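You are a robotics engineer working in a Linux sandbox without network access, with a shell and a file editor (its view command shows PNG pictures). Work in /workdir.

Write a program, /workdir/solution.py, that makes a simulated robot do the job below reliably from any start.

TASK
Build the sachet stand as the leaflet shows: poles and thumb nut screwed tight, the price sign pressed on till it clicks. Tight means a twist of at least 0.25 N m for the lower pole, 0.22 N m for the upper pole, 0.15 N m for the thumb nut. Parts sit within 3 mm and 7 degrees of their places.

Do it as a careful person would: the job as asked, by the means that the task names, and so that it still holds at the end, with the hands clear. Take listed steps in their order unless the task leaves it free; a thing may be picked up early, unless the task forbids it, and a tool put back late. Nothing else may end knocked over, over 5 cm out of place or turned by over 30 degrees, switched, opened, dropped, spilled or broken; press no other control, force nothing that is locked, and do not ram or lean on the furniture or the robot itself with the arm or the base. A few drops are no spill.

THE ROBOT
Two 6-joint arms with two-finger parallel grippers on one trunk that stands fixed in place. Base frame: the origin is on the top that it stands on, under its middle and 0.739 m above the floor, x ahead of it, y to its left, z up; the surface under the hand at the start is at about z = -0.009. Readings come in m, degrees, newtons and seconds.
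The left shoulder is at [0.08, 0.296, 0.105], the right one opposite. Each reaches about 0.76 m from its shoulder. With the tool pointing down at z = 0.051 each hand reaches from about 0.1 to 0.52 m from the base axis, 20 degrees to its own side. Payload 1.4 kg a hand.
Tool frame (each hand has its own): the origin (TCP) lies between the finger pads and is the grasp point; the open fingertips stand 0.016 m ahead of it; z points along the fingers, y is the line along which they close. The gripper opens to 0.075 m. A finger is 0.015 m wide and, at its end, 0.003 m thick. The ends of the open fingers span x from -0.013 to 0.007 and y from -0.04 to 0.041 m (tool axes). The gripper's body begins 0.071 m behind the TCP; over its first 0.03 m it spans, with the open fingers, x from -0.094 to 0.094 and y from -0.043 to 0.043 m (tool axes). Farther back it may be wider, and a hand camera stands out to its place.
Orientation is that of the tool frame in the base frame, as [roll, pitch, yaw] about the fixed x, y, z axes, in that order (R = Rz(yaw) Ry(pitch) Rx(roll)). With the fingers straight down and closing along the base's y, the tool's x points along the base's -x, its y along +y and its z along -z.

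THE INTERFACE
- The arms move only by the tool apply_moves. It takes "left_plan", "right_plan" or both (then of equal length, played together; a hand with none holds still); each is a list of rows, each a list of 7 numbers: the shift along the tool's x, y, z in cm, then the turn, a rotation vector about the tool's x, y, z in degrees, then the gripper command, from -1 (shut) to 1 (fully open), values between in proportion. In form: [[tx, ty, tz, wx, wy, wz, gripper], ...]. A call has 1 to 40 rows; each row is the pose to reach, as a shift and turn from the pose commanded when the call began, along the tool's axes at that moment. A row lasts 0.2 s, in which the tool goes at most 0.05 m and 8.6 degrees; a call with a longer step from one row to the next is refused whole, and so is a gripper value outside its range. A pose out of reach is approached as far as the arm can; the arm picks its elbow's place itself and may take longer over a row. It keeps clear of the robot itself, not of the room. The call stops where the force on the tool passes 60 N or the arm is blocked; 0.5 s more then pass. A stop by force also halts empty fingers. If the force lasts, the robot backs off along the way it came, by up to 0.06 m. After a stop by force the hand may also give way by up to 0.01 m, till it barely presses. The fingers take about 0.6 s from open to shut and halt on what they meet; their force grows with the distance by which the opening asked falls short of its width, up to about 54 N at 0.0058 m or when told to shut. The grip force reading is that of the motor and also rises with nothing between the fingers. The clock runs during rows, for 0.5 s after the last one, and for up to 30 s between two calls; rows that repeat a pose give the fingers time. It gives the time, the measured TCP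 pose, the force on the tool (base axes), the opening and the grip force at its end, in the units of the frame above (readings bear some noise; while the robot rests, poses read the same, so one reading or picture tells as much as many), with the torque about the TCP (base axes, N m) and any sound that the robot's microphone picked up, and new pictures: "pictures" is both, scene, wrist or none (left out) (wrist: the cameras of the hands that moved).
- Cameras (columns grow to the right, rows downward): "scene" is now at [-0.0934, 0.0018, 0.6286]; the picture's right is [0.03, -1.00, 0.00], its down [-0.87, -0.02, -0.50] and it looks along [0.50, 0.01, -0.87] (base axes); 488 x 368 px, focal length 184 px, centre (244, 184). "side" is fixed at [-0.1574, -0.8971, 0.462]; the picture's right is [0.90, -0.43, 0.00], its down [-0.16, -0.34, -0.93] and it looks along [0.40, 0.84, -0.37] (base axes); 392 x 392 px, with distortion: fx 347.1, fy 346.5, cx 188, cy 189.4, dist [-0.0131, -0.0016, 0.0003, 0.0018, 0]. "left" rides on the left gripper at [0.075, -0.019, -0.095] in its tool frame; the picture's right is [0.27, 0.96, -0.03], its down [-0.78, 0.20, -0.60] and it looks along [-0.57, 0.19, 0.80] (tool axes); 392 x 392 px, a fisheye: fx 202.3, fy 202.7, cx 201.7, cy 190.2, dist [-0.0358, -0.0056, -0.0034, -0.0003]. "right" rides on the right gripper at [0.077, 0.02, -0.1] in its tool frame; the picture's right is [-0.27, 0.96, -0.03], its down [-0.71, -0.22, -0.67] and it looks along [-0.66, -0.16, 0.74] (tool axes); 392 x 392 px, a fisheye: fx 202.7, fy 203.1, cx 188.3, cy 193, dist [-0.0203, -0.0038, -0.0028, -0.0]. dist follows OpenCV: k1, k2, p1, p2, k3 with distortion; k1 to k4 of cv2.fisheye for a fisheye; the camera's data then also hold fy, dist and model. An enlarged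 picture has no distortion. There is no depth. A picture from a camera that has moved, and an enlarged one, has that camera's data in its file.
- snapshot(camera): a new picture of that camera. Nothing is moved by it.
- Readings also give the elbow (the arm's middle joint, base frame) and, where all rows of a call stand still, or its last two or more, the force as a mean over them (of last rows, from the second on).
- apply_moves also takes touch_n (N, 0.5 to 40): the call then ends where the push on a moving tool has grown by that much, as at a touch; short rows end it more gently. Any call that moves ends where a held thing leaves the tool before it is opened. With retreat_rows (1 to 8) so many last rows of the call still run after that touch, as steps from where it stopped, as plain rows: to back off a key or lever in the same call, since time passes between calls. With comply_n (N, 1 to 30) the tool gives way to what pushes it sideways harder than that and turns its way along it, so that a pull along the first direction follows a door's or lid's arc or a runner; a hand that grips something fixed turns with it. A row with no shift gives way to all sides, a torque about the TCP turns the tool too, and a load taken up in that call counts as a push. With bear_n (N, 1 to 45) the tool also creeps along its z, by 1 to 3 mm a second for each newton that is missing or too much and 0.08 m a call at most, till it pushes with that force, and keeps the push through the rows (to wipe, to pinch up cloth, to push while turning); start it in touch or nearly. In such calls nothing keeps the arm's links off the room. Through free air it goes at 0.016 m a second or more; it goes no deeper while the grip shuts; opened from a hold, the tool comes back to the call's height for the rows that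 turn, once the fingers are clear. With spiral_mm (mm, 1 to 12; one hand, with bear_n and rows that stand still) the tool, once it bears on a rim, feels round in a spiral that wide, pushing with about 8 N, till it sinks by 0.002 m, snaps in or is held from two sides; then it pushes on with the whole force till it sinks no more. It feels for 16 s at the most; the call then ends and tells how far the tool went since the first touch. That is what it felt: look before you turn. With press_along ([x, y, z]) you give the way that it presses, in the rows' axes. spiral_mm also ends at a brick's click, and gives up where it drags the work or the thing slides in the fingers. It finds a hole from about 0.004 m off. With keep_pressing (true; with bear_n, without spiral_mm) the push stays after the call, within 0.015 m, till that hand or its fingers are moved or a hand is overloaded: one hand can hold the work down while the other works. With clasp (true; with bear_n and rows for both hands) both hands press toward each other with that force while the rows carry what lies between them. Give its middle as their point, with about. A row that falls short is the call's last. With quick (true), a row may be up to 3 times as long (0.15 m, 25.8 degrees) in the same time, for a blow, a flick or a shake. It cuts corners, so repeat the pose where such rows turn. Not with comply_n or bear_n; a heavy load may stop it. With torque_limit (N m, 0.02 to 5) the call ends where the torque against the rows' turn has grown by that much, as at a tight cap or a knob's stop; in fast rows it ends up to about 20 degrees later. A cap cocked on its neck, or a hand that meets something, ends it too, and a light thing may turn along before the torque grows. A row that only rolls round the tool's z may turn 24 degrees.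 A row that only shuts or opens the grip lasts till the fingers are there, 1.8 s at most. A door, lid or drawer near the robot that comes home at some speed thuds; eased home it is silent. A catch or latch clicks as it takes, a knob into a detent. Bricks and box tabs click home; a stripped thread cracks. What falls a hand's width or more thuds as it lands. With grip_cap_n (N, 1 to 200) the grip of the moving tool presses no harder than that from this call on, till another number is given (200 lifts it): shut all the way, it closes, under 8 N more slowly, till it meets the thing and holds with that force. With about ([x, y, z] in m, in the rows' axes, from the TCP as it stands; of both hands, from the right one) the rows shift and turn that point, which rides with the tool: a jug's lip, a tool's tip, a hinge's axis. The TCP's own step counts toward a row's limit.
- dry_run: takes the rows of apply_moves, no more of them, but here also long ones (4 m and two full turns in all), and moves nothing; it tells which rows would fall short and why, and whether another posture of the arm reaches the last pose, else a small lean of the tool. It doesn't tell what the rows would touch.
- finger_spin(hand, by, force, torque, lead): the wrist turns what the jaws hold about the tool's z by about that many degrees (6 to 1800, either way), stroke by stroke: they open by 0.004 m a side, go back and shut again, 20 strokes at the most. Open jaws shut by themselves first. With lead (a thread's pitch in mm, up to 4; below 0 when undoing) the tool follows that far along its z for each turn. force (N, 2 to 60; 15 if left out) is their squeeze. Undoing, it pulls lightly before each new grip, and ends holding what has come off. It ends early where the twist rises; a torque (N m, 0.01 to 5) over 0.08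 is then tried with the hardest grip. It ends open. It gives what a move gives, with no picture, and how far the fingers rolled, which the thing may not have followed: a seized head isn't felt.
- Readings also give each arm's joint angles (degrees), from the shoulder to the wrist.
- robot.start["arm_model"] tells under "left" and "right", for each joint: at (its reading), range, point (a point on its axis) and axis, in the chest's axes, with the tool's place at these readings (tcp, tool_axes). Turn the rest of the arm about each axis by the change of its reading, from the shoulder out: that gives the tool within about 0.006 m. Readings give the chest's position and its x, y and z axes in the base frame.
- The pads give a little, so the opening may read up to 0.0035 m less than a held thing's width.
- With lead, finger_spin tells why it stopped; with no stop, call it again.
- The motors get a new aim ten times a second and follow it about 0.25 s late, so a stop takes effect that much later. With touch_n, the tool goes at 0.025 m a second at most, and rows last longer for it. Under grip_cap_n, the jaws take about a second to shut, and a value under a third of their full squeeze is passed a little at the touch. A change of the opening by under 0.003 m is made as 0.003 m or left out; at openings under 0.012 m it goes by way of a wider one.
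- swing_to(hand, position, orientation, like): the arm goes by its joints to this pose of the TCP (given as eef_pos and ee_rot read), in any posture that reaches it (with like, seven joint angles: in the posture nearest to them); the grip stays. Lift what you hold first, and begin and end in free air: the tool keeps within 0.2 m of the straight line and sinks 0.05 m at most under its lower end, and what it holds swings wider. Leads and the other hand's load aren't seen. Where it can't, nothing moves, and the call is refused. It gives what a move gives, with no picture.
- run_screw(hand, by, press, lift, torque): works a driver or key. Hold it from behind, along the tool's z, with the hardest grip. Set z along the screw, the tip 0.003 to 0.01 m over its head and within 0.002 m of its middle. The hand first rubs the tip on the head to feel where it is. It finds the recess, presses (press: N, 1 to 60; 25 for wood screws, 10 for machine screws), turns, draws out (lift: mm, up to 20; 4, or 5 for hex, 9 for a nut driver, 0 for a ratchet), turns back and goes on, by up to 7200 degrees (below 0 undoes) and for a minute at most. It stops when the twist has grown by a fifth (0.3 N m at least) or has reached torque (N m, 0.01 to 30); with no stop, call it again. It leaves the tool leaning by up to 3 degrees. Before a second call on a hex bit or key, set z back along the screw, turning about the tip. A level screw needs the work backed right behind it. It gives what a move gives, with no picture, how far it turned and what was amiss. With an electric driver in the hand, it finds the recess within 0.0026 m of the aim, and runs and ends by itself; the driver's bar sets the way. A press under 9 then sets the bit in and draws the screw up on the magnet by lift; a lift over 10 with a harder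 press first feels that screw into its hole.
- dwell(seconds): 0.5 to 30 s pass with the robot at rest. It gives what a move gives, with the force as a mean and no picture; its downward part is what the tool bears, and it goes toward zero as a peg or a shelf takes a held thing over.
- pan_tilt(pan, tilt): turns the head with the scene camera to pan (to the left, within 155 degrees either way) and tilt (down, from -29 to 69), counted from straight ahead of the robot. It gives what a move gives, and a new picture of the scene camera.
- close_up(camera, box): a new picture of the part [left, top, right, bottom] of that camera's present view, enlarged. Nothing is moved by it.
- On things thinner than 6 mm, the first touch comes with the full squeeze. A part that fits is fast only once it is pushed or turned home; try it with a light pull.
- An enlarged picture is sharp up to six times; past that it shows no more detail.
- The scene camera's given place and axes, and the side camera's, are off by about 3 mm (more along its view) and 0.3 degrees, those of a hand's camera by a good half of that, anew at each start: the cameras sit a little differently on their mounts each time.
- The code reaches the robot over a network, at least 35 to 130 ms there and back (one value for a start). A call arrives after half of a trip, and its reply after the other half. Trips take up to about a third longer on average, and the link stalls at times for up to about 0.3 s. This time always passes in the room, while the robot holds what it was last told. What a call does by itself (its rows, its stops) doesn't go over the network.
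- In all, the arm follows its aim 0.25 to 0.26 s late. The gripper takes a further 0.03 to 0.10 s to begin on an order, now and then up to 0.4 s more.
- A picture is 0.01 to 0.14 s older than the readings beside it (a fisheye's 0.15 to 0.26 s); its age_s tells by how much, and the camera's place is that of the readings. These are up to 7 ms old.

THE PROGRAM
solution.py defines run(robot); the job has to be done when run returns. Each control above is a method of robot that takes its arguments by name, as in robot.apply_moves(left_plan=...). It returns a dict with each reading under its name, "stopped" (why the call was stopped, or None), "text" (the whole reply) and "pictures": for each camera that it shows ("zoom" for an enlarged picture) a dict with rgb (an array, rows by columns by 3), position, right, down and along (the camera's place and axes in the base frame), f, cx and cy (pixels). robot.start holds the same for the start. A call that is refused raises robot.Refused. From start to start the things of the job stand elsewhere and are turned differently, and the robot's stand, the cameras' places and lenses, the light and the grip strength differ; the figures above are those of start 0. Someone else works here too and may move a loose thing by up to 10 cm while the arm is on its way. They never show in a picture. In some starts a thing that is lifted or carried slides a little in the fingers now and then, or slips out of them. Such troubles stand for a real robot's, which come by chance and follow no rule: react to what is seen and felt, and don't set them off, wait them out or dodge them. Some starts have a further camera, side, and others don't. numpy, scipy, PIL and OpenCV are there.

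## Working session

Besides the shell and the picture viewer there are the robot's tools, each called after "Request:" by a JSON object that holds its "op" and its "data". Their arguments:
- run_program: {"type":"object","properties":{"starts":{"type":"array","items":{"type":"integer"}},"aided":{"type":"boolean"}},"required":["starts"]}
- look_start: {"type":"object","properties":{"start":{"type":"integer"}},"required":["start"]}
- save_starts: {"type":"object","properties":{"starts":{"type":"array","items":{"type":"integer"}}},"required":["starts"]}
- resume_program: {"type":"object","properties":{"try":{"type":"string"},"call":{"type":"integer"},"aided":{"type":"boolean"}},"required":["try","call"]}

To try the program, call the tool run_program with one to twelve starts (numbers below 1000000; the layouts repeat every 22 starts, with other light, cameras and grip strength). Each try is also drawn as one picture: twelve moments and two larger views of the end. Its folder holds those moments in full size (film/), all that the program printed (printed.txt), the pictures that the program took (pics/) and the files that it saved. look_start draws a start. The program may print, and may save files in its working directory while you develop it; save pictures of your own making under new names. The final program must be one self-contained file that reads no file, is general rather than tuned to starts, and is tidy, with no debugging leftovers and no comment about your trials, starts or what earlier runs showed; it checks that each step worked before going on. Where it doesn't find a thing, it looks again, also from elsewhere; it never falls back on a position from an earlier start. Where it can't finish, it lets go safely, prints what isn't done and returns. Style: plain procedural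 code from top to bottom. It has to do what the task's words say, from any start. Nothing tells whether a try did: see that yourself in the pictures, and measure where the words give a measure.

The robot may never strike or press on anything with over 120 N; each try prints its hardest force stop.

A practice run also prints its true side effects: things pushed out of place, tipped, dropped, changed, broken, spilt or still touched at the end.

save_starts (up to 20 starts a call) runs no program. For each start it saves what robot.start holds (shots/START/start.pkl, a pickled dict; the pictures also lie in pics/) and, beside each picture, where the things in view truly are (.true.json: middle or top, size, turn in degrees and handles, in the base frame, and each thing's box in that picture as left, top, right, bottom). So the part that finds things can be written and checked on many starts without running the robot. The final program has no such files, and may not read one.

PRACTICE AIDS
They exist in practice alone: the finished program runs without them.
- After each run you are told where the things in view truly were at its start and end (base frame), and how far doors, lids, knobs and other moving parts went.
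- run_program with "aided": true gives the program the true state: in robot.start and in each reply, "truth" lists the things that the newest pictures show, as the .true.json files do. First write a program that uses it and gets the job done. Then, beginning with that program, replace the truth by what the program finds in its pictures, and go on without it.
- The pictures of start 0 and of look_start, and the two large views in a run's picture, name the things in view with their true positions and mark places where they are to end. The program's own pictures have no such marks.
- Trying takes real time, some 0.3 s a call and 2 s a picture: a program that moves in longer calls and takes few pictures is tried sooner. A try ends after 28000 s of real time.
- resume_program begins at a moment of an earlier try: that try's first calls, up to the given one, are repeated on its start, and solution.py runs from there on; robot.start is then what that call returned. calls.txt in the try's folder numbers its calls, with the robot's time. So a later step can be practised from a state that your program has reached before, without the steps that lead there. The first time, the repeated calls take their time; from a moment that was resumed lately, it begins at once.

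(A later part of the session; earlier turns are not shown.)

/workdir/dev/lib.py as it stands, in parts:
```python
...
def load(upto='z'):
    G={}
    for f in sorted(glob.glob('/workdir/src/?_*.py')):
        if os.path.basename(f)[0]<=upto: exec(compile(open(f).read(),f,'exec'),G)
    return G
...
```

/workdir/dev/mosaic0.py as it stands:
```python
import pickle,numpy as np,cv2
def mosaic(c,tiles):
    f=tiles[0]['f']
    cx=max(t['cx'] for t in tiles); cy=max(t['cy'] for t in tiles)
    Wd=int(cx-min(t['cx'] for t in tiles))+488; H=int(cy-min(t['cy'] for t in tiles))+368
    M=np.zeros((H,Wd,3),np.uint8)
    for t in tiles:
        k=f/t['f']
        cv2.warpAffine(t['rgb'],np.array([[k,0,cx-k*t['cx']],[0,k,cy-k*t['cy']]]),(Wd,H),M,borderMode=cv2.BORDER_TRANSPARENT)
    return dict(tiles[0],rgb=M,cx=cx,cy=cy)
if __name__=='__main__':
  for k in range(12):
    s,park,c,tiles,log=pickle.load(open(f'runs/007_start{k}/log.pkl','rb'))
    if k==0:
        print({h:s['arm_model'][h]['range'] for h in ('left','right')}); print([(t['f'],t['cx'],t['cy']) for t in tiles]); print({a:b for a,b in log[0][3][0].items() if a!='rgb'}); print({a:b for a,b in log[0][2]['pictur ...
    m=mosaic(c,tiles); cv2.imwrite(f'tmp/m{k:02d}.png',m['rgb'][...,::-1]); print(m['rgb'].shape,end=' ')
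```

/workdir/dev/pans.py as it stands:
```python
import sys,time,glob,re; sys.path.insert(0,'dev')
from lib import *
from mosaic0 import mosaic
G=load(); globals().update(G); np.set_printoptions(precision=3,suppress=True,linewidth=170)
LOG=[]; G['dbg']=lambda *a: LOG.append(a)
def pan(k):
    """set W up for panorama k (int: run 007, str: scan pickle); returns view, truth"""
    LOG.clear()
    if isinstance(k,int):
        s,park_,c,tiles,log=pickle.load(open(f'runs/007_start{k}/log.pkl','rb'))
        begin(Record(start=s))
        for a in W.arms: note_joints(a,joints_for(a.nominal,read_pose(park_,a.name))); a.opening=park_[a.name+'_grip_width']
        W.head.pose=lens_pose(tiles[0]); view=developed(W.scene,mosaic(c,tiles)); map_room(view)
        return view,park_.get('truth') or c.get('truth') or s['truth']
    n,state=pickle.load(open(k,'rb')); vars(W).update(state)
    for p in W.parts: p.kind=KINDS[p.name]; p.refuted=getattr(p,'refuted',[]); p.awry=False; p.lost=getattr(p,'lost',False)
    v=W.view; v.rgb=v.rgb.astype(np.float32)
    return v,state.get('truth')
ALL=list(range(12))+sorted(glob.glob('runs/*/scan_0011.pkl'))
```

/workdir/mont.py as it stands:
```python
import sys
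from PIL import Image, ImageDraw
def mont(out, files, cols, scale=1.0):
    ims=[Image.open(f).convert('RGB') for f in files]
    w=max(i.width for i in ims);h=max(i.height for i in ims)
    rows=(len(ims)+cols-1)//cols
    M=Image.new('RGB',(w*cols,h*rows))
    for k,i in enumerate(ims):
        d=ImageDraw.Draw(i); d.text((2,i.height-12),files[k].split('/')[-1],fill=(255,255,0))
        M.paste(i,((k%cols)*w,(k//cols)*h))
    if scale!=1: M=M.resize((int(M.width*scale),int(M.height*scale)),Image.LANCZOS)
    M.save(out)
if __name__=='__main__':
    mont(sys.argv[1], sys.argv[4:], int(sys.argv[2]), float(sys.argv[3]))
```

```bash
cd /workdir && ./dv 022_start46 1225 1375 'PLAN|STEP|SEARCH|TRUTH|stopped|heard|EDGE|PRESS|OPTION|HEIGHT|sign' 200 | grep -v MARK | head -70
```

```text
[1254] HEIGHT nut True .9562933295038079
[1254] STEP nut True
[1256] fit left sign sup .82 sh 1.00 sur 2 mm [-.2 .1 -.3] deg [-.7 -1.8 2.3]
[1256] fit left sign sup .71 sh 1.00 sur 2 mm [.1 0. -.2] deg [-.2 -.7 1.1]
[1256] fit left sign sup .15 sh 1.00 sur 4 mm [2.4 -1.6 -1.] deg [-1.6 -3.7 4.2]
[1256] fit left sign sup .18 sh 1.00 sur 2 mm [1.4 -.9 -.8] deg [-1.5 -3.4 3.8]
[1256] fit left sign sup .12 sh 1.00 sur 4 mm [-.1 .7 1.8] deg [1.8 2.8 -4.3]
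[1256] fit left sign sup .18 sh 1.00 sur 1 mm [-1. .6 1.5] deg [1.3 2. -3.3]
[1256] fit left sign sup .16 sh 1.00 sur 3 mm [.4 -1.5 -1.7] deg [-2.1 -4.6 5.3]
[1256] fit left sign sup .82 sh 1.00 sur 2 mm [.1 0. -.2] deg [-0. -.4 .6]
[1256] OPTION sign .85 [.17 .39 0.] -3 [0. 0. 1.] False True
[1256] PLAN sign 4.1 left -1.0 [.21 -.03 -.01 1.]
[1257] PLAN sign none 4.112705395200451 drag
[1257] PLAN drag sign 7.0638560306036 left [.06 .03] [.02 -.22 -.97]
[1258] PLAN sign 4.0 left -.97 [.33 .23 -.01 1.]
[1259] PLAN sign none 4.021677112596276 drag
[1259] PLAN drag sign 7.045994211448615 left [.07 -0.] [.08 .23 -.97]
[1262] fit left sign sup .73 sh .92 sur 5 mm [1.1 -.6 -1.1] deg [-1.8 -2.9 3.9]
[1266] TRUTH price sign [.187,.398,.008] yaw -172.0 tilt 0 [-.009,.024]
[1266] SEARCH sign
[1286] fit scene sign sup .85 sh .46 sur 1 mm [.9 .1 -0.] deg [0. .2 .3]
[1286] fit scene sign sup .67 sh .53 sur 1 mm [.1 .1 -0.] deg [0. .1 .1]
[1286] fit scene sign sup .79 sh .47 sur 4 mm [-3.4 1.1 -.7] deg [-0. 3.3 5.6]
[1286] fit scene sign sup .79 sh .47 sur 13 mm [2.3 -3.7 3.2] deg [.2 -11.6 -19.9]
[1286] fit scene sign sup .38 sh .48 sur 2 mm [-1.6 -1.5 -1.1] deg [.3 -1.1 -1.3]
[1286] fit scene sign sup .40 sh .54 sur 1 mm [1. -1.3 .7] deg [-0. 2.3 4.]
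[1286] fit scene sign sup .46 sh .47 sur 19 mm [-1.9 6.6 -5.8] deg [.4 11.5 20.3]
[1286] fit scene sign sup .79 sh .47 sur 40 mm [14.3 11.2 -6.1] deg [-0. 3.3 5.6]
[1286] fit scene sign sup .85 sh .46 sur 0 mm [0. -0. 0.] deg [0. .1 .2]
[1286] OPTION sign .7 [.19 .4 0.] 0 [0. 0. 1.] False True
[1289] fit right sign sup .74 sh 1.00 sur 1 mm [-.1 .7 -1.] deg [.8 -1.1 .7]
[1289] fit right sign sup .66 sh 1.00 sur 1 mm [.1 .8 -1.1] deg [-1.6 1.8 -1.6]
[1289] fit right sign sup .52 sh 1.00 sur 3 mm [-.6 -3.5 -2.3] deg [-5.3 6.3 -4.8]
[1289] fit right sign sup .52 sh 1.00 sur 5 mm [2.3 2.6 4.3] deg [6.9 -7.6 6.]
[1289] fit right sign sup .27 sh 1.00 sur 15 mm [.8 -4.2 -6.2] deg [-12.3 15. -11.1]
[1289] fit right sign sup .50 sh 1.00 sur 39 mm [7.6 7.5 7.] deg [23.2 -26.3 20.8]
[1289] fit right sign sup .14 sh 1.00 sur 58 mm [9.4 8.1 -11.7] deg [-8.3 10.5 -8.5]
[1289] fit right sign sup .75 sh 1.00 sur 1 mm [.1 .7 -1.] deg [-2. 2.2 -1.9]
[1289] OPTION sign .77 [.19 .4 0.] -2 [0. 0. 1.] False True
[1289] PLAN sign 3.7 left -.75 False
[1295] fit left sign sup .66 sh 1.00 sur 2 mm [.9 .4 -1.] deg [.2 -2. .6]
[1298] fit left sign sup .65 sh 1.00 sur 7 mm [-.7 .2 .4] deg [.7 -6.7 1.3]
[1304] fit left sign sup .56 sh .68 sur 1 mm [-.1 .9 0.] deg [.3 -2.7 .8]
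[1308] fit left sign sup .56 sh .67 sur 1 mm [-.2 -.1 .2] deg [.5 .9 -.6]
[1313] fit scene sign sup .84 sh .34 sur 3 mm [.9 -.4 .9] deg [.8 .4 -.3]
[1315] fit left sign sup .50 sh .67 sur 1 mm [.1 .1 -.4] deg [.5 -2.4 .4]
[1319] fit scene sign sup .83 sh .32 sur 3 mm [.6 -.1 .9] deg [1. .9 -.5]
[1321] fit left sign sup .43 sh .67 sur 0 mm [0. -0. 0.] deg [-0. 0. -.2]
[1322] fit left sign sup .48 sh .65 sur 48 mm [-.2 -2.5 5.1] deg [4.9 -2. -.1]
[1323] EDGE sign 232.7 0 [.9 1. 231.4 -.5 .4 -17.6] 230.00963228715707
[1325] PRESS 6 [-.1 .6 229.2 -.3 .5 -17.5] 227.79276604327686
[1326] PRESS 10 [-.9 1. 227.9 -0. .4 -17.5] 226.5820086336207
[1327] PRESS 14 [-2.4 1.7 226.3 .4 .2 -17.6] 224.94998225554838
[1328] PRESS 18 [-2.9 1.5 223.6 .8 0. -17.7] 222.28666072452916
[1329] PRESS 22 [-3.9 1.9 219.1 1.4 -.3 -17.7] 217.80379018623373
[1330] PRESS 26 [-4.9 1.9 217.9 1.7 -.4 -17.9] 216.59719693136202
[1331] PRESS 30 [-5.9 1.5 216.9 2. -.5 -17.9] 215.5842963269891
[1332] mv l 4} t 2076.1 [.3479,.048,.2617] F [-.3,.2,5.9] M [-.02,-.02,.01] w .0433 55.3 stops so far: 1 stopped in row 4 (left hand): the arm was blocked; the commanded pose is now the measured one
[1335] mv l 2} t 2079.4 [.346,.0467,.258] F [.0,-.5,2.0] M [.02,-.04,.01] w .0484 .0 heard: thud stops so far: 1
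[1338] fit left sign sup .01 sh 1.00 sur 2 mm [2.1 -.6 -.4] deg [2.5 -9.8 1.1]
[1339] fit scene sign sup .00 sh .22 sur 0 mm [-4.6 -2.8 -1.8] deg [-.7 5.4 7.7]
[1342] TRUTH stand foot [.362,.05,.012] yaw -96.0 tilt 0 [-.009,.033]
[1342] SEARCH foot
[1352] OPTION foot .84 [.36 .05 -0.] 5 [0. 0. 1.] False True
[1353] fit scene sign sup .02 sh 1.00 sur 19 mm [1.5 -14.4 4.1] deg [-.3 4.7 6.5]
[1353] HEIGHT sign True 2.0
[1353] STEP sign False
[1354] fit scene sign sup .03 sh 1.00 sur 23 mm [-15.8 -1.3 .4] deg [-0. .2 -.1]
[1357] TRUTH stand foot [.362,.05,.012] yaw -96.0 tilt 0 [-.009,.033]
[1357] SEARCH foot
```

```bash
cd /workdir && for s in 44 45 55; do echo == $s; cat runs/022_start$s/printed.txt | tr '\n' ' ' | cut -c1-700; echo; ./dv 022_start$s 0 3000 'STEP' | tr '\n' ' '; echo; done
```

```text
== 44
s sign 60 1; s hook 490 1; s sign 972 1; s sign 994 1; s sign 1031 1; s sign 1052 1; The sachet stand is built. calls 1128 real s 3168 

[110] STEP collar True [261] STEP lower pole True [444] STEP upper pole True [482] STEP hub True [571] STEP 1 True [641] STEP 2 True [691] STEP 3 True [739] STEP 4 True [781] STEP 5 True [820] STEP 6 True [855] STEP cover True [964] STEP nut True [1127] STEP sign True 
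== 45
s lower pole 126 1; s upper pole 315 1; s hook 789 1; s hook 829 1; s hook 866 1; s hook 956 1; s hook 1049 1; x 4 1457; The sachet stand is built. calls 1910 real s 4249 

[95] STEP collar True [260] STEP lower pole True [612] STEP upper pole True [654] STEP hub True [701] STEP 1 True [744] STEP 2 True [1044] STEP 3 True [1457] STEP 4 False [1504] STEP 4 True [1557] STEP 5 True [1735] STEP 6 True [1773] STEP cover True [1869] STEP nut True [1909] STEP sign True 
== 55
s hook 445 1; s hook 464 1; s hook 483 1; s hook 525 1; s hook 544 1; s hook 587 1; s hook 606 1; x 2 640; x 4 939; x 4 1154; search(part)):                                                             ~~~~~~^^^^^^   File "solution.py", line 2224, in search     assert D.searches < 25            ^^^^^^^^^^^^^^^ AssertionError  calls 1410 real s 2923 

[95] STEP collar True [222] STEP lower pole True [352] STEP upper pole True [391] STEP hub True [435] STEP 1 True [640] STEP 2 False [685] STEP 2 True [753] STEP 3 True [939] STEP 4 False [1154] STEP 4 False [1309] STEP 4 True 
```

```bash
cd /workdir && shopt -s nullglob && R=runs/022_start46; python mont.py tmp/a.png 4 1 $R/fit_1304_* $R/fit_1315_* $R/fit_1319_* $R/fit_1321_* $R/fit_1322_* $R/fit_1338_* runs/022_start44/fit_110[0-9]_* >/dev/null; ./dv 022_start55 435 640 'PLAN|STEP|SEARCH|TRUTH hook|stopped|heard|OPTION.*True$' 170 | awk '/TRUTH/ && /tilt 0 / {next} {print}' | head -50
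```

```text
[435] STEP 1 True
[435] PLAN hook 4.1 left -.97 [.26 .22 -.01 1.]
[445] mv l 40} t 812.6 [.2043,.1397,.1782] F [.7,-.3,1.2] M [.03,.03,.01] w .0 38.3 heard: thud stopped in row 31 (left hand): the held thing left the tool; the commanded
[446] TRUTH hook arm [.257,.045,.01] yaw 154.0 tilt 95 [-.009,.03]
[446] TRUTH hook arm [.277,.06,.201] yaw 164.0 tilt 2 [.185,.216]
[446] SEARCH hook
[456] OPTION hook .85 [.29 .05 .02] 155 [-.26 -.97 -.02] True True
[458] OPTION hook .78 [.29 .05 .03] 155 [-.29 -.96 -.02] True True
[458] PLAN hook none None drag
[458] PLAN drag hook 6.745267553003243 left [-.06 .03] [-.19 .64 -.74]
[465] TRUTH hook arm [.257,.044,.01] yaw 156.0 tilt 94 [-.009,.03]
[465] TRUTH hook arm [.277,.06,.201] yaw 164.0 tilt 2 [.185,.216]
[465] SEARCH hook
[475] OPTION hook .85 [.29 .05 .02] 156 [-.28 -.96 0.] True True
[477] OPTION hook .8 [.29 .05 .03] 155 [-.37 -.93 -.09] True True
[477] PLAN hook none None drag
[477] PLAN drag hook 5.893888109605955 left [-.06 .03] [-.4 .62 -.67]
[484] TRUTH hook arm [.257,.044,.01] yaw 157.0 tilt 94 [-.009,.03]
[484] TRUTH hook arm [.277,.06,.201] yaw 164.0 tilt 2 [.185,.216]
[484] SEARCH hook
[494] OPTION hook .84 [.29 .05 .02] 157 [-.27 -.96 0.] True True
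[497] OPTION hook .8 [.29 .05 .03] 156 [-.33 -.94 -.08] True True
[497] PLAN hook none None make_room
[497] PLAN hook 5.0 left -1.0 [.41 .3 -.01 1.]
[519] PLAN hook none None drag
[519] PLAN drag hook 6.402986929638434 left [-.06 .03] [-.44 .55 -.71]
[526] TRUTH hook arm [.256,.044,.01] yaw 158.0 tilt 94 [-.009,.03]
[526] TRUTH hook arm [.277,.06,.201] yaw 164.0 tilt 2 [.185,.216]
[526] SEARCH hook
[536] OPTION hook .85 [.29 .05 .02] 158 [-.28 -.96 .01] True True
[538] OPTION hook .76 [.29 .05 .03] 158 [-.31 -.95 -.04] True True
[538] PLAN hook none -.5884778205234628 drag
[538] PLAN drag hook 6.511916392965004 left [-.06 .03] [-.28 .53 -.8]
[545] TRUTH hook arm [.256,.043,.01] yaw 163.0 tilt 92 [-.009,.029]
[545] TRUTH hook arm [.277,.06,.201] yaw 164.0 tilt 2 [.185,.216]
[545] SEARCH hook
[555] OPTION hook .85 [.29 .05 .02] 163 [-.29 -.96 .05] True True
[558] OPTION hook .8 [.29 .05 .03] 162 [-.34 -.94 -.06] True True
[558] PLAN hook none -.574125642414941 make_room
[558] PLAN sign 5.0 left -.94 [.24 -.19 -.01 1.]
[582] PLAN hook none -.5878428389668514 drag
[582] PLAN drag hook 6.189693265096126 left [-.04 -.06] [-.3 .53 -.8]
[588] TRUTH hook arm [.256,.043,.01] yaw 163.0 tilt 92 [-.009,.029]
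[588] TRUTH hook arm [.277,.06,.201] yaw 164.0 tilt 2 [.185,.216]
[588] SEARCH hook
[598] OPTION hook .86 [.29 .05 .02] 164 [-.28 -.96 .04] True True
[600] OPTION hook .76 [.29 .05 .03] 164 [-.3 -.95 .03] True True
[600] PLAN hook none -.3328406362773727 drag
[600] PLAN drag hook 6.57282999221026 left [-.06 .03] [.12 .67 -.73]
[607] TRUTH hook arm [.255,.043,.01] yaw 164.0 tilt 92 [-.009,.029]
```

View /workdir/tmp/a.png

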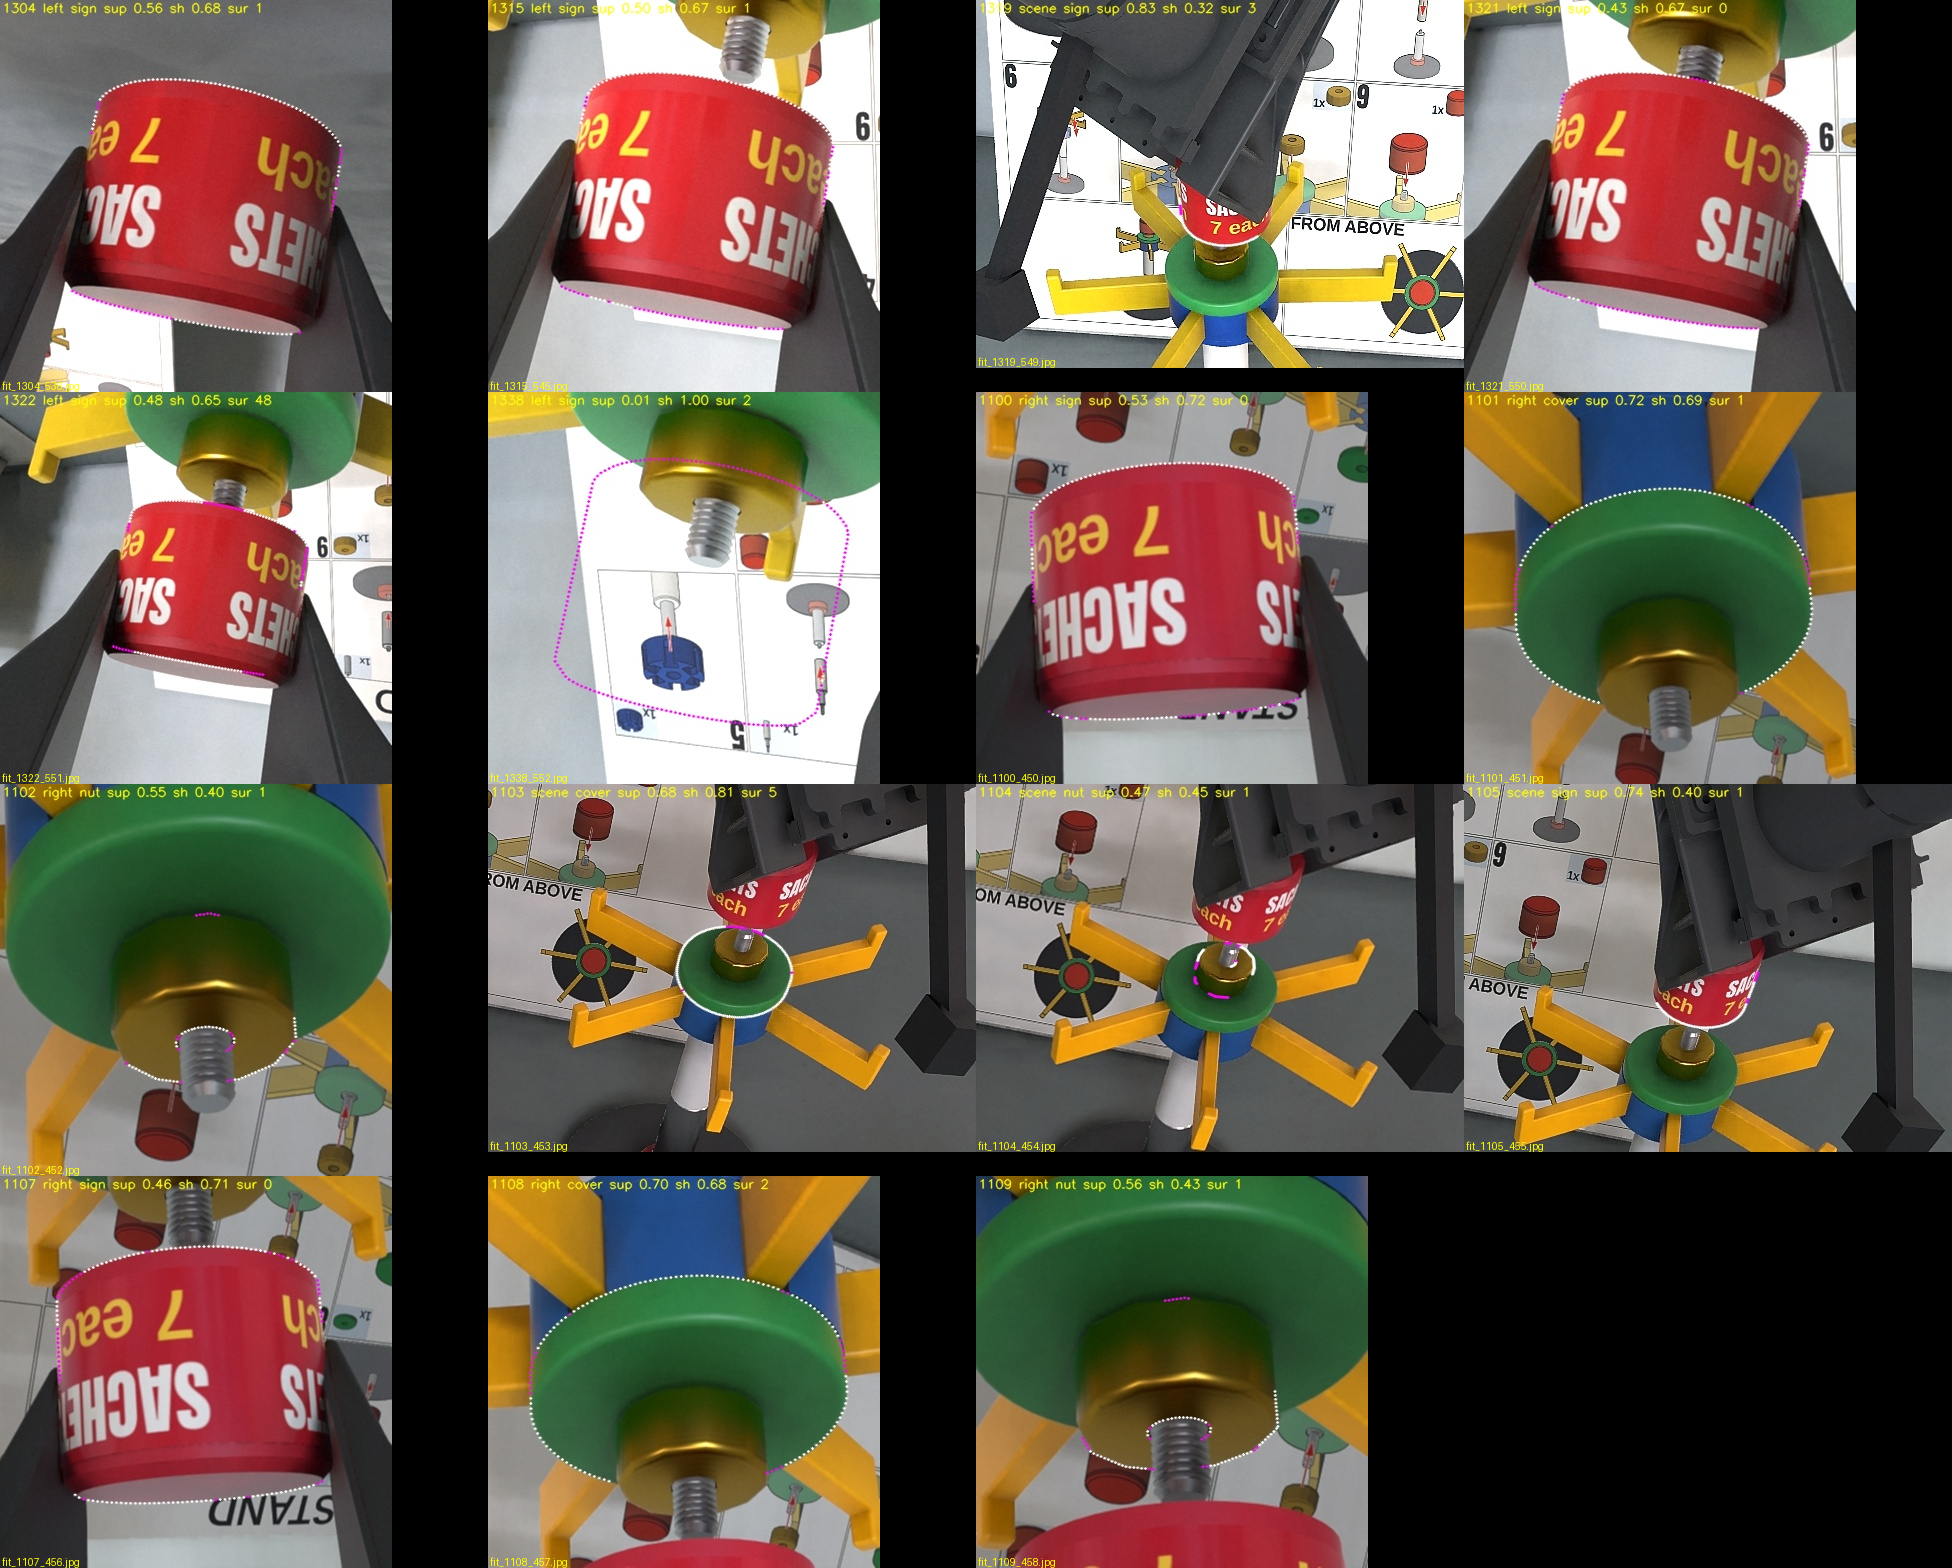

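```bash
cd /workdir && shopt -s nullglob && R=runs/022_start55; ./dv 022_start55 458 465 . 200 | grep -v MARK | tail -12;  ./dv 022_start55 520 526 . 200 | grep -v MARK | tail -9; python mont.py tmp/a.png 4 1 $(ls $R/fit_0458_* | tail -1) $R/fit_046[0-4]_* $R/fit_048[0-3]_* $R/fit_052[0-5]_* >/dev/null; ./dv 022_start55 0 500 'CMP foot|TRUTH stand foot' | tail -1
```

```text
[460] mv l 29} t 836.2 [.2752,.0201,.0766] F [-1.2,.6,.4] M [.01,.06,-.01] w .0 37.9
[461] fit left hook sup .83 sh 1.00 sur 3 mm [1.2 1.9 1.1] deg [-.5 1.2 1.8]
[462] mv l 12} t 839.3 [.2819,.022,.0472] F [.3,.2,1.8] M [.02,.07,.02] w .0 38.4
[463] mv l 25} t 844.9 [.2179,.0555,.0441] F [.9,-3.5,-.2] M [-.03,.05,-.01] w .0 38.6
[464] mv l 7} t 846.8 [.2192,.0568,.0838] F [-.5,.5,-1.4] M [-.04,.01,.0] w .0 38.6
[465] TRUTH hook arm [.171,.033,.008] yaw 122.0 tilt 0 [-.006,.022]
[465] TRUTH hook arm [.437,-.171,.008] yaw 24.0 tilt 0 [-.006,.022]
[465] TRUTH hook arm [.257,.044,.01] yaw 156.0 tilt 94 [-.009,.03]
[465] TRUTH hook arm [.373,.403,.008] yaw -66.0 tilt 0 [-.006,.022]
[465] TRUTH hook arm [.347,.191,.008] yaw -32.0 tilt 0 [-.006,.022]
[465] TRUTH hook arm [.277,.06,.201] yaw 164.0 tilt 2 [.185,.216]
[465] SEARCH hook
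[524] mv l 25} t 971.5 [.2181,.0623,.0473] F [1.1,-2.0,-.3] M [-.02,.02,-.04] w .0 38.6
[525] mv l 7} t 973.4 [.22,.063,.087] F [.2,-.1,-.6] M [-.03,-.03,.0] w .0 38.5
[526] TRUTH hook arm [.382,.3,.008] yaw -179.0 tilt 0 [-.006,.022]
[526] TRUTH hook arm [.437,-.171,.008] yaw 24.0 tilt 0 [-.006,.022]
[526] TRUTH hook arm [.256,.044,.01] yaw 158.0 tilt 94 [-.009,.03]
[526] TRUTH hook arm [.373,.403,.008] yaw -66.0 tilt 0 [-.006,.022]
[526] TRUTH hook arm [.347,.191,.008] yaw -32.0 tilt 0 [-.006,.022]
[526] TRUTH hook arm [.277,.06,.201] yaw 164.0 tilt 2 [.185,.216]
[526] SEARCH hook
[61] CMP foot [-7.1 2. 18.9] yaw -0/-79 tilt 0
```

View /workdir/tmp/a.png

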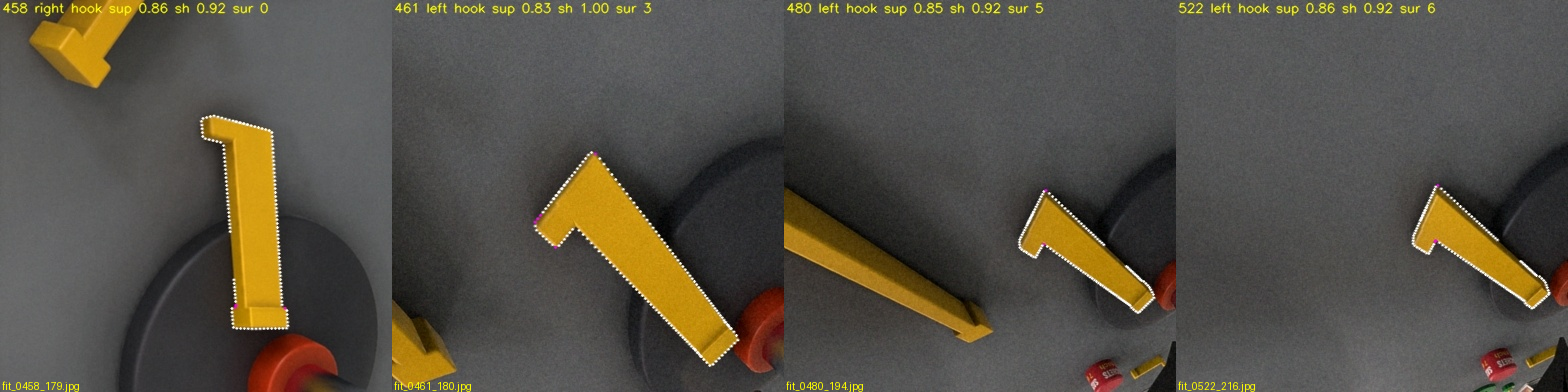

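```bash
cd /workdir && for d in runs/01[5-9]_* runs/020_* runs/022_*; do [ -f $d/dbg.txt ] || continue; awk -v d=$(basename $d) '/STEP/ {st=$3 " " $4} /PLAN/ {pl=$3} /left the tool|heard: thud/ {n++; if (n<5) s=s " " $1 pl (/left the tool/ ? "L" : "t")} END {if (n) print d, n, s}' $d/dbg.txt; done; ./dv 022_start45 780 1100 'PLAN|STEP|SEARCH|TRUTH hook|stopped|heard|OPTION.*True$' 150 | awk '/TRUTH/ && /tilt [0-3] / {next} {print}' | head -42
```

```text
016_start0 1  [577]nutL
017_start2 1  [366]hubL
018_start0 1  [129]lowerL
019_start7 1  [970]signL
020_start25 1  [234]lowert
020_start27 3  [240]lowert [272]lowerL [353]hookL
020_start30 2  [357]lowert [497]lowert
020_start31 1  [272]lowert
022_start45 2  [905]hookt [1634]hookt
022_start46 1  [1335]signt
022_start50 1  [635]uppert
022_start52 1  [1110]nutL
022_start53 2  [275]lowert [608]uppert
022_start55 3  [445]hookL [1166]dragt [1315]hookt
[786] PLAN hook 3.6 left -.77 [.26 .2 -0. 1.]
[787] PLAN hook none 3.6394874200388005 drag
[787] PLAN drag hook 7.069087524609715 left [-.03 .06] [-.47 -.09 -.88]
[790] TRUTH hook arm [.382,-.114,.198] yaw -51.0 tilt 5 [.181,.214]
[790] TRUTH hook arm [.329,-.122,.197] yaw -111.0 tilt 5 [.181,.214]
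[790] TRUTH hook arm [.473,.097,.051] yaw -18.0 tilt 59 [.011,.09]
[790] SEARCH hook
[812] OPTION hook .62 [.66 .22 0.] 128 [0. 0. 1.] False True
[823] PLAN hook 4.7 left -.77 [.31 -.28 -0. 1.]
[830] TRUTH hook arm [.382,-.114,.198] yaw -51.0 tilt 5 [.181,.214]
[830] TRUTH hook arm [.329,-.122,.197] yaw -111.0 tilt 5 [.181,.214]
[830] TRUTH hook arm [.587,.232,.181] yaw 106.0 tilt 44 [.158,.204]
[830] SEARCH hook
[852] OPTION hook .66 [.64 .22 .01] 113 [-.04 -1. 0.] False True
[863] PLAN hook 3.6 left -.59 [.19 -.27 .01 0.]
[867] TRUTH hook arm [.382,-.114,.198] yaw -51.0 tilt 5 [.181,.214]
[867] TRUTH hook arm [.329,-.122,.197] yaw -111.0 tilt 5 [.181,.214]
[867] TRUTH hook arm [.548,.289,.161] yaw -41.0 tilt 69 [.12,.201]
[867] SEARCH hook
[889] OPTION hook .81 [.4 .16 0.] -33 [0. 0. 1.] True True
[900] OPTION hook .8 [.4 .16 0.] -33 [0. 0. 1.] True True
[900] PLAN hook 1.4 left -.91 [.23 .04 -0. 1.]
[905] mv l 30} t 1387.9 [.4452,.0977,.0947] F [-2.1,1.6,-.9] M [.03,-.01,-.01] w .0244 .0 heard: thud
[924] PLAN hook 4.9 right -1.0 [.21 -.05 -0. 1.]
[950] PLAN hook 4.9 right -.81 False
[951] PLAN hook none 4.850908884443551 drag
[951] PLAN drag hook 7.46716962818183 right [0. .07] [.03 .04 -1.]
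[957] TRUTH hook arm [.382,-.114,.198] yaw -51.0 tilt 5 [.181,.214]
[957] TRUTH hook arm [.329,-.122,.197] yaw -111.0 tilt 5 [.181,.214]
[957] TRUTH hook arm [.467,.165,.005] yaw -9.0 tilt 90 [-.004,.013]
[957] SEARCH hook
[967] OPTION hook .9 [.21 -.05 0.] -119 [0. 0. 1.] False True
[969] OPTION hook .8 [.21 -.05 0.] -119 [0. 0. 1.] False True
[969] PLAN hook 5.0 right -.94 [.39 -.21 -0. 1.]
[989] PLAN hook 5.0 right -.81 False
[1044] STEP 3 True
[1044] PLAN hook 3.7 left -1.0 [.17 -.02 -0. 1.]
[1050] TRUTH hook arm [.402,-.066,.198] yaw 7.0 tilt 4 [.182,.214]
[1050] TRUTH hook arm [.382,-.115,.197] yaw -53.0 tilt 5 [.18,.214]
[1050] TRUTH hook arm [.328,-.122,.198] yaw -113.0 tilt 4 [.182,.214]
[1050] TRUTH hook arm [.467,.165,.005] yaw -9.0 tilt 90 [-.004,.013]
[1050] SEARCH hook
```

```bash
cd /workdir && ./dv 022_start45 744 790 . 190 | grep -vE 'MARK|TRUTH.*tilt [0-5] ' | head -60; grep -c DRY runs/022_*/dbg.txt | tr '\n' ' '; grep -h DRY runs/022_*/dbg.txt | cut -c1-260 | sed -E 's/[0-9.]+/N/g' | sort | uniq -c | sort -rn | head
```

```text
[744] fit scene hook sup .83 sh .71 sur 3 mm [-0. .1 .3] deg [2.6 1.3 -.4]
[744] HOOK end [-.04 -.08 .34 .53 1.89 .09]
[744] STEP 2 True
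[744] PLAN hook 4.7 left -.94 [.28 -.15 -0. 1.]
[745] mv r 17} t 1218.6 [.2648,-.3378,.3055] F [-.6,.7,-2.7] M [.02,-.08,.06] w .0254 .2
[747] fit scene hook sup .89 sh 1.00 sur 1 mm [-.1 -.5 .9] deg [0. -.6 -.1]
[748] fit scene hook sup .86 sh 1.00 sur 2 mm [-.3 -.3 .1] deg [.1 -0. -0.]
[749] mv l 17} t 1223.0 [.4627,.1407,.0819] F [-2.2,.9,-.4] M [.07,.04,.01] w .0252 .0
[750] fit left hook sup .77 sh 1.00 sur 4 mm [-1.6 -3.3 .5] deg [.2 -.4 0.]
[751] mv l 8} t 1225.4 [.4626,.1438,.0506] F [.5,-.2,1.2] M [-.01,.03,-.02] w .0252 .0
[752] fit left hook sup .77 sh 1.00 sur 10 mm [1.8 -.1 -1.] deg [-.2 .3 .1]
[753] mv l 8} t 1227.7 [.4644,.1443,.0275] F [.7,-1.3,.9] M [.0,.05,-.06] w .0252 .1
[754] mv l 3} t 1228.9 [.4641,.1464,.0243] F [.5,-.5,1.0] M [.03,.02,-.05] w .0252 .1
[755] mv l 2} t 1229.9 [.4643,.1481,.0233] F [.1,-.3,1.1] M [-.02,.04,-.06] w .0252 .1
[755] PLAN hook 4.7 left -1.0 [.25 .25 -0. 1.]
[756] fit scene hook sup .90 sh 1.00 sur 0 mm [-0. .1 -0.] deg [-0. .1 -0.]
[757] fit scene hook sup .90 sh 1.00 sur 0 mm [0. -.3 .2] deg [-0. -0. 0.]
[758] mv l 8} t 1232.5 [.4637,.1276,.0716] F [-4.4,2.0,-1.5] M [-.02,.0,-.04] w .0252 .1
[759] fit left hook sup .77 sh 1.00 sur 3 mm [-1.4 -1.8 -0.] deg [.4 .1 .1]
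[760] mv l 7} t 1234.6 [.4665,.1327,.0436] F [4.1,-1.8,.5] M [.0,.03,.0] w .0252 .1
[761] fit left hook sup .75 sh 1.00 sur 2 mm [-0. .8 .6] deg [-0. -0. .1]
[762] mv l 6} t 1236.6 [.4659,.1332,.0191] F [.6,-.4,1.2] M [.0,.06,-.03] w .0252 .1
[763] mv l 2} t 1237.6 [.4657,.132,.0187] F [.0,-.8,1.7] M [.04,.01,-.05] w .0252 .0
[764] mv l 2} t 1238.6 [.4654,.1328,.0169] F [-1.7,.7,-.2] M [-.04,.02,.0] w .0252 .0
[764] PLAN hook 4.7 left -.77 [.29 -.3 -0. 1.]
[767] fit scene cover sup .84 sh 1.00 sur 2 mm [.4 -0. 1.] deg [.3 2.8 5.1]
[768] fit scene hook sup .89 sh 1.00 sur 1 mm [0. -.3 .2] deg [-0. 0. .1]
[769] mv l 12} t 1242.1 [.4658,.1379,.0736] F [2.2,-.9,.2] M [.03,-.01,.06] w .0252 .2
[770] fit left hook sup .76 sh 1.00 sur 1 mm [-.4 -.2 .9] deg [-.3 -0. .3]
[771] mv l 6} t 1244.1 [.4651,.1383,.0448] F [-.6,-.5,1.0] M [.02,.05,.02] w .0252 .0
[772] fit left hook sup .71 sh 1.00 sur 2 mm [0. .7 .3] deg [-.2 0. .4]
[773] mv l 6} t 1246.2 [.4669,.1394,.0219] F [-.1,.6,1.4] M [.0,-.01,.03] w .0252 .1
[774] mv l 2} t 1247.2 [.4668,.14,.0209] F [-.3,-.3,.7] M [-.01,.01,-.01] w .0252 .0
[775] mv l 2} t 1248.2 [.4634,.1402,.0183] F [1.1,-.4,2.1] M [.02,.0,.04] w .0253 .6
[775] PLAN hook 4.2 left -.87 [.27 -.15 -0. 1.]
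[778] fit scene hook sup .90 sh 1.00 sur 0 mm [0. -.2 .1] deg [-0. -0. 0.]
[779] mv l 32} t 1255.8 [.4369,.1355,.0759] F [3.0,-.7,-1.4] M [-.04,-.01,-.04] w .0252 .1
[780] mv l 11} t 1258.8 [.4593,.1518,.0707] F [1.7,.3,-.1] M [-.05,-.01,-.02] w .0252 .1
[781] fit left hook sup .73 sh .86 sur 1 mm [1.3 .1 .4] deg [0. -0. .1]
[782] mv l 6} t 1260.8 [.4632,.151,.0436] F [.9,.2,.6] M [.07,.01,.03] w .0252 .0
[783] fit left hook sup .73 sh 1.00 sur 5 mm [.6 .9 -.2] deg [0. .2 .1]
[784] mv l 6} t 1262.8 [.4615,.1513,.0222] F [.7,-.1,1.1] M [-.04,.05,.0] w .0252 .1
[785] mv l 2} t 1263.8 [.4613,.1513,.0215] F [-.2,-1.5,.2] M [-.03,.04,.02] w .0252 .0
[786] mv l 2} t 1264.8 [.4614,.1514,.0206] F [-.6,-.2,.6] M [-.02,.06,.03] w .0252 .0
[786] PLAN hook 3.6 left -.77 [.26 .2 -0. 1.]
[787] DRY left hand would fall short: row 5,6 (row 5: the arm would meet the robot's body; short by .012 m and 141.0 degrees; another posture of the arm reaches the last pose)
[787] PLAN hook none 3.6394874200388005 drag
[787] PLAN drag hook 7.069087524609715 left [-.03 .06] [-.47 -.09 -.88]
[788] mv l 34} t 1272.5 [.476,.0928,.07] F [-3.7,1.8,-1.4] M [-.02,.02,.04] w .0064 51.0
[789] fit left hook sup .03 sh .95 sur 112 mm [-10.2 -1.7 1.8] deg [.7 -4. 1.2]
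[790] TRUTH hook arm [.473,.097,.051] yaw -18.0 tilt 59 [.011,.09]
[790] SEARCH hook
runs/022_start44/dbg.txt:8 runs/022_start45/dbg.txt:7 runs/022_start46/dbg.txt:5 runs/022_start47/dbg.txt:0 runs/022_start48/dbg.txt:0 runs/022_start49/dbg.txt:2 runs/022_start50/dbg.txt:0 runs/022_start51/dbg.txt:3 runs/022_start52/dbg.txt:3 runs/022_start53/dbg.txt:4 runs/022_start54/dbg.txt:9 runs/022_start55/dbg.txt:4       9 [N] DRY left hand would fall short: row N (row N: the arm would meet the robot's body; short by N m and N degrees; no clear posture reaches the last pose from here; it does with the tool turned by [-N, N, N] degrees about the base axes)
      5 [N] DRY right hand would fall short: row N (row N: joint N at its end (N is at the shoulder); short by N m and N degrees; another posture of the arm reaches the last pose)
      5 [N] DRY left hand would fall short: row N (row N: the arm would meet the robot's body; short by N m and N degrees; no clear posture reaches the last pose from here; it does with the tool turned by [N, N, N] degrees about the base axes)
      2 [N] DRY right hand would fall short: row N (row N: the arm would meet the robot's body; short by N m and N degrees; no clear posture reaches the last pose from here; it does with the tool turned by [N, N, N] degrees about the base axes)
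      2 [N] DRY right hand would fall short: row N (row N: the arm would meet the robot's body; short by N m and N degrees; no clear posture reaches the last pose from here)
      2 [N] DRY left hand would fall short: row N, N, N (row N: the arm would meet the robot's body; short by N m and N degrees; another posture of the arm reaches the last pose)
      2 [N] DRY left hand would fall short: row N (row N: the arm would meet the robot's body; short by N m and N degrees; no clear posture reaches the last pose from here; it does with the tool turned by [-N, N, -N] degrees about the base axes)
      1 [N] DRY right hand would fall short: row N, N, N, N, N, N (row N: the arm would meet the robot's body; short by N m and N degrees; no clear posture reaches the last pose from here; it does with the tool turned by [N, N, N] degrees about the bas
      1 [N] DRY right hand would fall short: row N, N, N, N, N, N (row N: the arm would meet the robot's body; short by N m and N degrees; no clear posture reaches the last pose from here; it does with the tool turned by [-N, N, N] degrees about the b
      1 [N] DRY right hand would fall short: row N, N, N (row N: the arm would meet the robot's body; short by N m and N degrees; no clear posture reaches the last pose from here; it does with the tool turned by [-N, N, N] degrees about the base axes
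```

```bash
cd /workdir && cat dev/t1.py; cat dev/lib.py | head -40; ls runs/022_start53/scan_* | tr '\n' ' ' | sed 's/runs.022_start53.//g' | cut -c1-900; ./dv 022_start53 590 760 'PLAN|STEP|SEARCH|TRUTH|stopped|heard|OPTION.*True$|STUD' 150 | head -24
```

```text
from pans import *
view,T=pan(sys.argv[1]); 
for p in missing(): p.lost=True
ms=missing(); scan(view,table_spots())
for l in LOG:
    if l[0]=='OPTION': print(*l)
ims=[]
for p in ms:
    if p.found:
        fit=match(view,p,LYING); u=fit.edges.pixels.mean(0).astype(int); im=draw(view,[fit],4.0)
        ims.append(im[max(0,4*u[1]-300):4*u[1]+300,max(0,4*u[0]-300):4*u[0]+300])
sheet(ims or [view.rgb.clip(0,255).astype(np.uint8)],3)
import glob,pickle,sys,os
import numpy as np, cv2
def load(upto='z'):
    G={}
    for f in sorted(glob.glob('/workdir/src/?_*.py')):
        if os.path.basename(f)[0]<=upto: exec(compile(open(f).read(),f,'exec'),G)
    return G
NAMES={'stand foot':'foot','collar':'collar','slotted hub':'hub','hook arm':'hook','hub cover':'cover','lower pole':'lower pole','upper pole':'upper pole','thumb nut':'nut','price sign':'sign'}
def true_scale(truth):
    N={'stand foot':[140,140,42],'hook arm':[74],'slotted hub':[58],'upper pole':[25,25,126.7],'lower pole':[25,25,84]}
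    a=b=0
    for t in truth:
        for n,s in zip(N.get(t['name'],[]),t['size']): a+=n*s*1000;b+=n*n
    return a/b
def draw(view,fits,k=1.0,label=''):
    im=cv2.resize(np.clip(view.rgb*1.3,0,255).astype(np.uint8),None,fx=k,fy=k,interpolation=cv2.INTER_CUBIC)
    for fit in fits:
        if fit is None: continue
        for u,w in zip(fit.edges.pixels,fit.weight):
            cv2.circle(im,tuple(np.round(((u+.5)*k-.5)*16).astype(int)),14,(255,255,255) if w>0.3 else (255,0,255),-1,cv2.LINE_AA,4)
    cv2.putText(im,label,(2,12),0,0.42,(255,255,0),1,cv2.LINE_AA)
    return im
def sheet(ims,cols,out='/workdir/tmp/a.png'):
    h=max(i.shape[0] for i in ims);w=max(i.shape[1] for i in ims)
    M=np.zeros((h*((len(ims)+cols-1)//cols),w*cols,3),np.uint8)
    for k,i in enumerate(ims): M[k//cols*h:k//cols*h+i.shape[0],k%cols*w:k%cols*w+i.shape[1]]=i
    cv2.imwrite(out,M[...,::-1])
def enh(rgb,k=1.0,p=(0.5,90)):
    g=np.log(rgb.astype(np.float32).mean(2)+10); lo,hi=np.percentile(g,p); g=np.clip((g-lo)/(hi-lo),0,1)*255
    return cv2.cvtColor(cv2.resize(g.astype(np.uint8),None,fx=k,fy=k,interpolation=cv2.INTER_CUBIC),cv2.COLOR_GRAY2RGB)
scan_0011.pkl scan_0076.pkl scan_0078.pkl scan_0139.pkl scan_0295.pkl scan_0319.pkl scan_0628.pkl scan_0638.pkl scan_0640.pkl scan_0648.pkl scan_0666.pkl scan_0676.pkl scan_0695.pkl scan_0705.pkl scan_0707.pkl scan_0715.pkl scan_0732.pkl scan_0742.pkl scan_0744.pkl scan_0752.pkl scan_0770.pkl scan_0780.pkl scan_0796.pkl scan_0806.pkl scan_0808.pkl scan_0816.pkl scan_0833.pkl scan_0843.pkl scan_0846.pkl scan_0854.pkl scan_0882.pkl scan_0892.pkl scan_0894.pkl scan_0902.pkl scan_0920.pkl scan_0930.pkl scan_0932.pkl scan_0940.pkl scan_0957.pkl scan_0967.pkl scan_0969.pkl scan_0977.pkl scan_0992.pkl scan_1002.pkl scan_1004.pkl scan_1012.pkl scan_1028.pkl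 scan_1038.pkl scan_1040.pkl scan_1048.pkl scan_1069.pkl scan_1079.pkl scan_1081.pkl scan_1089.pkl scan_1109.pkl scan_1119.pkl scan_1121.pkl scan_1129.pkl scan_1146.pkl scan_1156.pkl scan_1173.pkl scan_1183.pkl scan_1185.pkl scan_1193.pkl scan
[608] mv r 2} t 958.8 [.3362,-.0345,.1698] F [-.5,.3,.1] M [.02,.0,.01] w .0278 .1 heard: thud
[617] STEP upper pole False
[618] TRUTH upper pole [.448,-.104,.006] yaw -6.0 tilt 90 [-.008,.02]
[618] SEARCH upper pole
[640] OPTION upper pole .67 [.41 -.52 .01] -73 [-1. 0. 0.] False True
[650] STUD (np.float32(.0),np.float32(3.5643218))
[650] PLAN upper pole 4.5 right -.5 [.34 -.22 -0. 1.]
[656] TRUTH upper pole [.448,-.104,.006] yaw -6.0 tilt 90 [-.008,.02]
[656] SEARCH upper pole
[676] OPTION upper pole .48 [.41 -.52 .01] -97 [-1. 0. 0.] False True
[678] STUD (np.float32(4.4275265),np.float32(.8822612))
[678] PLAN upper pole 3.9 right .17 [.29 .07 .01 0.]
[685] TRUTH upper pole [.448,-.104,.006] yaw -6.0 tilt 90 [-.008,.02]
[685] SEARCH upper pole
[707] OPTION upper pole .55 [.42 -.51 .01] -57 [-1. 0. 0.] False True
[717] STUD (np.float32(.040431865),np.float32(6.768251))
[717] PLAN upper pole 4.5 right -.57 [.35 -.23 -0. 1.]
[722] TRUTH upper pole [.448,-.104,.006] yaw -6.0 tilt 90 [-.008,.02]
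[722] SEARCH upper pole
[744] OPTION upper pole .58 [.15 -.58 .01] -12 [-1. 0. 0.] False True
[755] STUD (np.float32(17.807182),np.float32(15.662831))
[755] PLAN upper pole 4.6 right -.42 [.42 -.24 -0. 1.]
[760] TRUTH upper pole [.448,-.104,.006] yaw -6.0 tilt 90 [-.008,.02]
[760] SEARCH upper pole
```

```bash
cd /workdir && cat dev/pans.py; cat > dev/vs.py <<'E'
import pickle,sys,cv2,numpy as np
from types import SimpleNamespace as Record
sys.path.insert(0,'/workdir/dev')
from lib import sheet
ims=[]
for f in sys.argv[1:]:
    rgb=pickle.load(open(f,'rb'))[1]['view'].rgb; k=600/rgb.shape[0]
    ims.append(cv2.resize(np.clip(rgb*1.3,0,255).astype(np.uint8),None,fx=k,fy=k,interpolation=cv2.INTER_CUBIC))
cv2.imwrite('/workdir/tmp/a.png',np.hstack(ims)[...,::-1])
E
python dev/vs.py runs/022_start53/scan_0638.pkl runs/022_start53/scan_0640.pkl
```

```text
import sys,time,glob,re; sys.path.insert(0,'dev')
from lib import *
from mosaic0 import mosaic
G=load(); globals().update(G); np.set_printoptions(precision=3,suppress=True,linewidth=170)
LOG=[]; G['dbg']=lambda *a: LOG.append(a)
def pan(k):
    """set W up for panorama k (int: run 007, str: scan pickle); returns view, truth"""
    LOG.clear()
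    if isinstance(k,int):
        s,park_,c,tiles,log=pickle.load(open(f'runs/007_start{k}/log.pkl','rb'))
        begin(Record(start=s))
        for a in W.arms: note_joints(a,joints_for(a.nominal,read_pose(park_,a.name))); a.opening=park_[a.name+'_grip_width']
        W.head.pose=lens_pose(tiles[0]); view=developed(W.scene,mosaic(c,tiles)); map_room(view)
        return view,park_.get('truth') or c.get('truth') or s['truth']
    n,state=pickle.load(open(k,'rb')); vars(W).update(state)
    for p in W.parts: p.kind=KINDS[p.name]; p.refuted=getattr(p,'refuted',[]); p.awry=False; p.lost=getattr(p,'lost',False)
    v=W.view; v.rgb=v.rgb.astype(np.float32)
    return v,state.get('truth')
ALL=list(range(12))+sorted(glob.glob('runs/*/scan_0011.pkl'))
```

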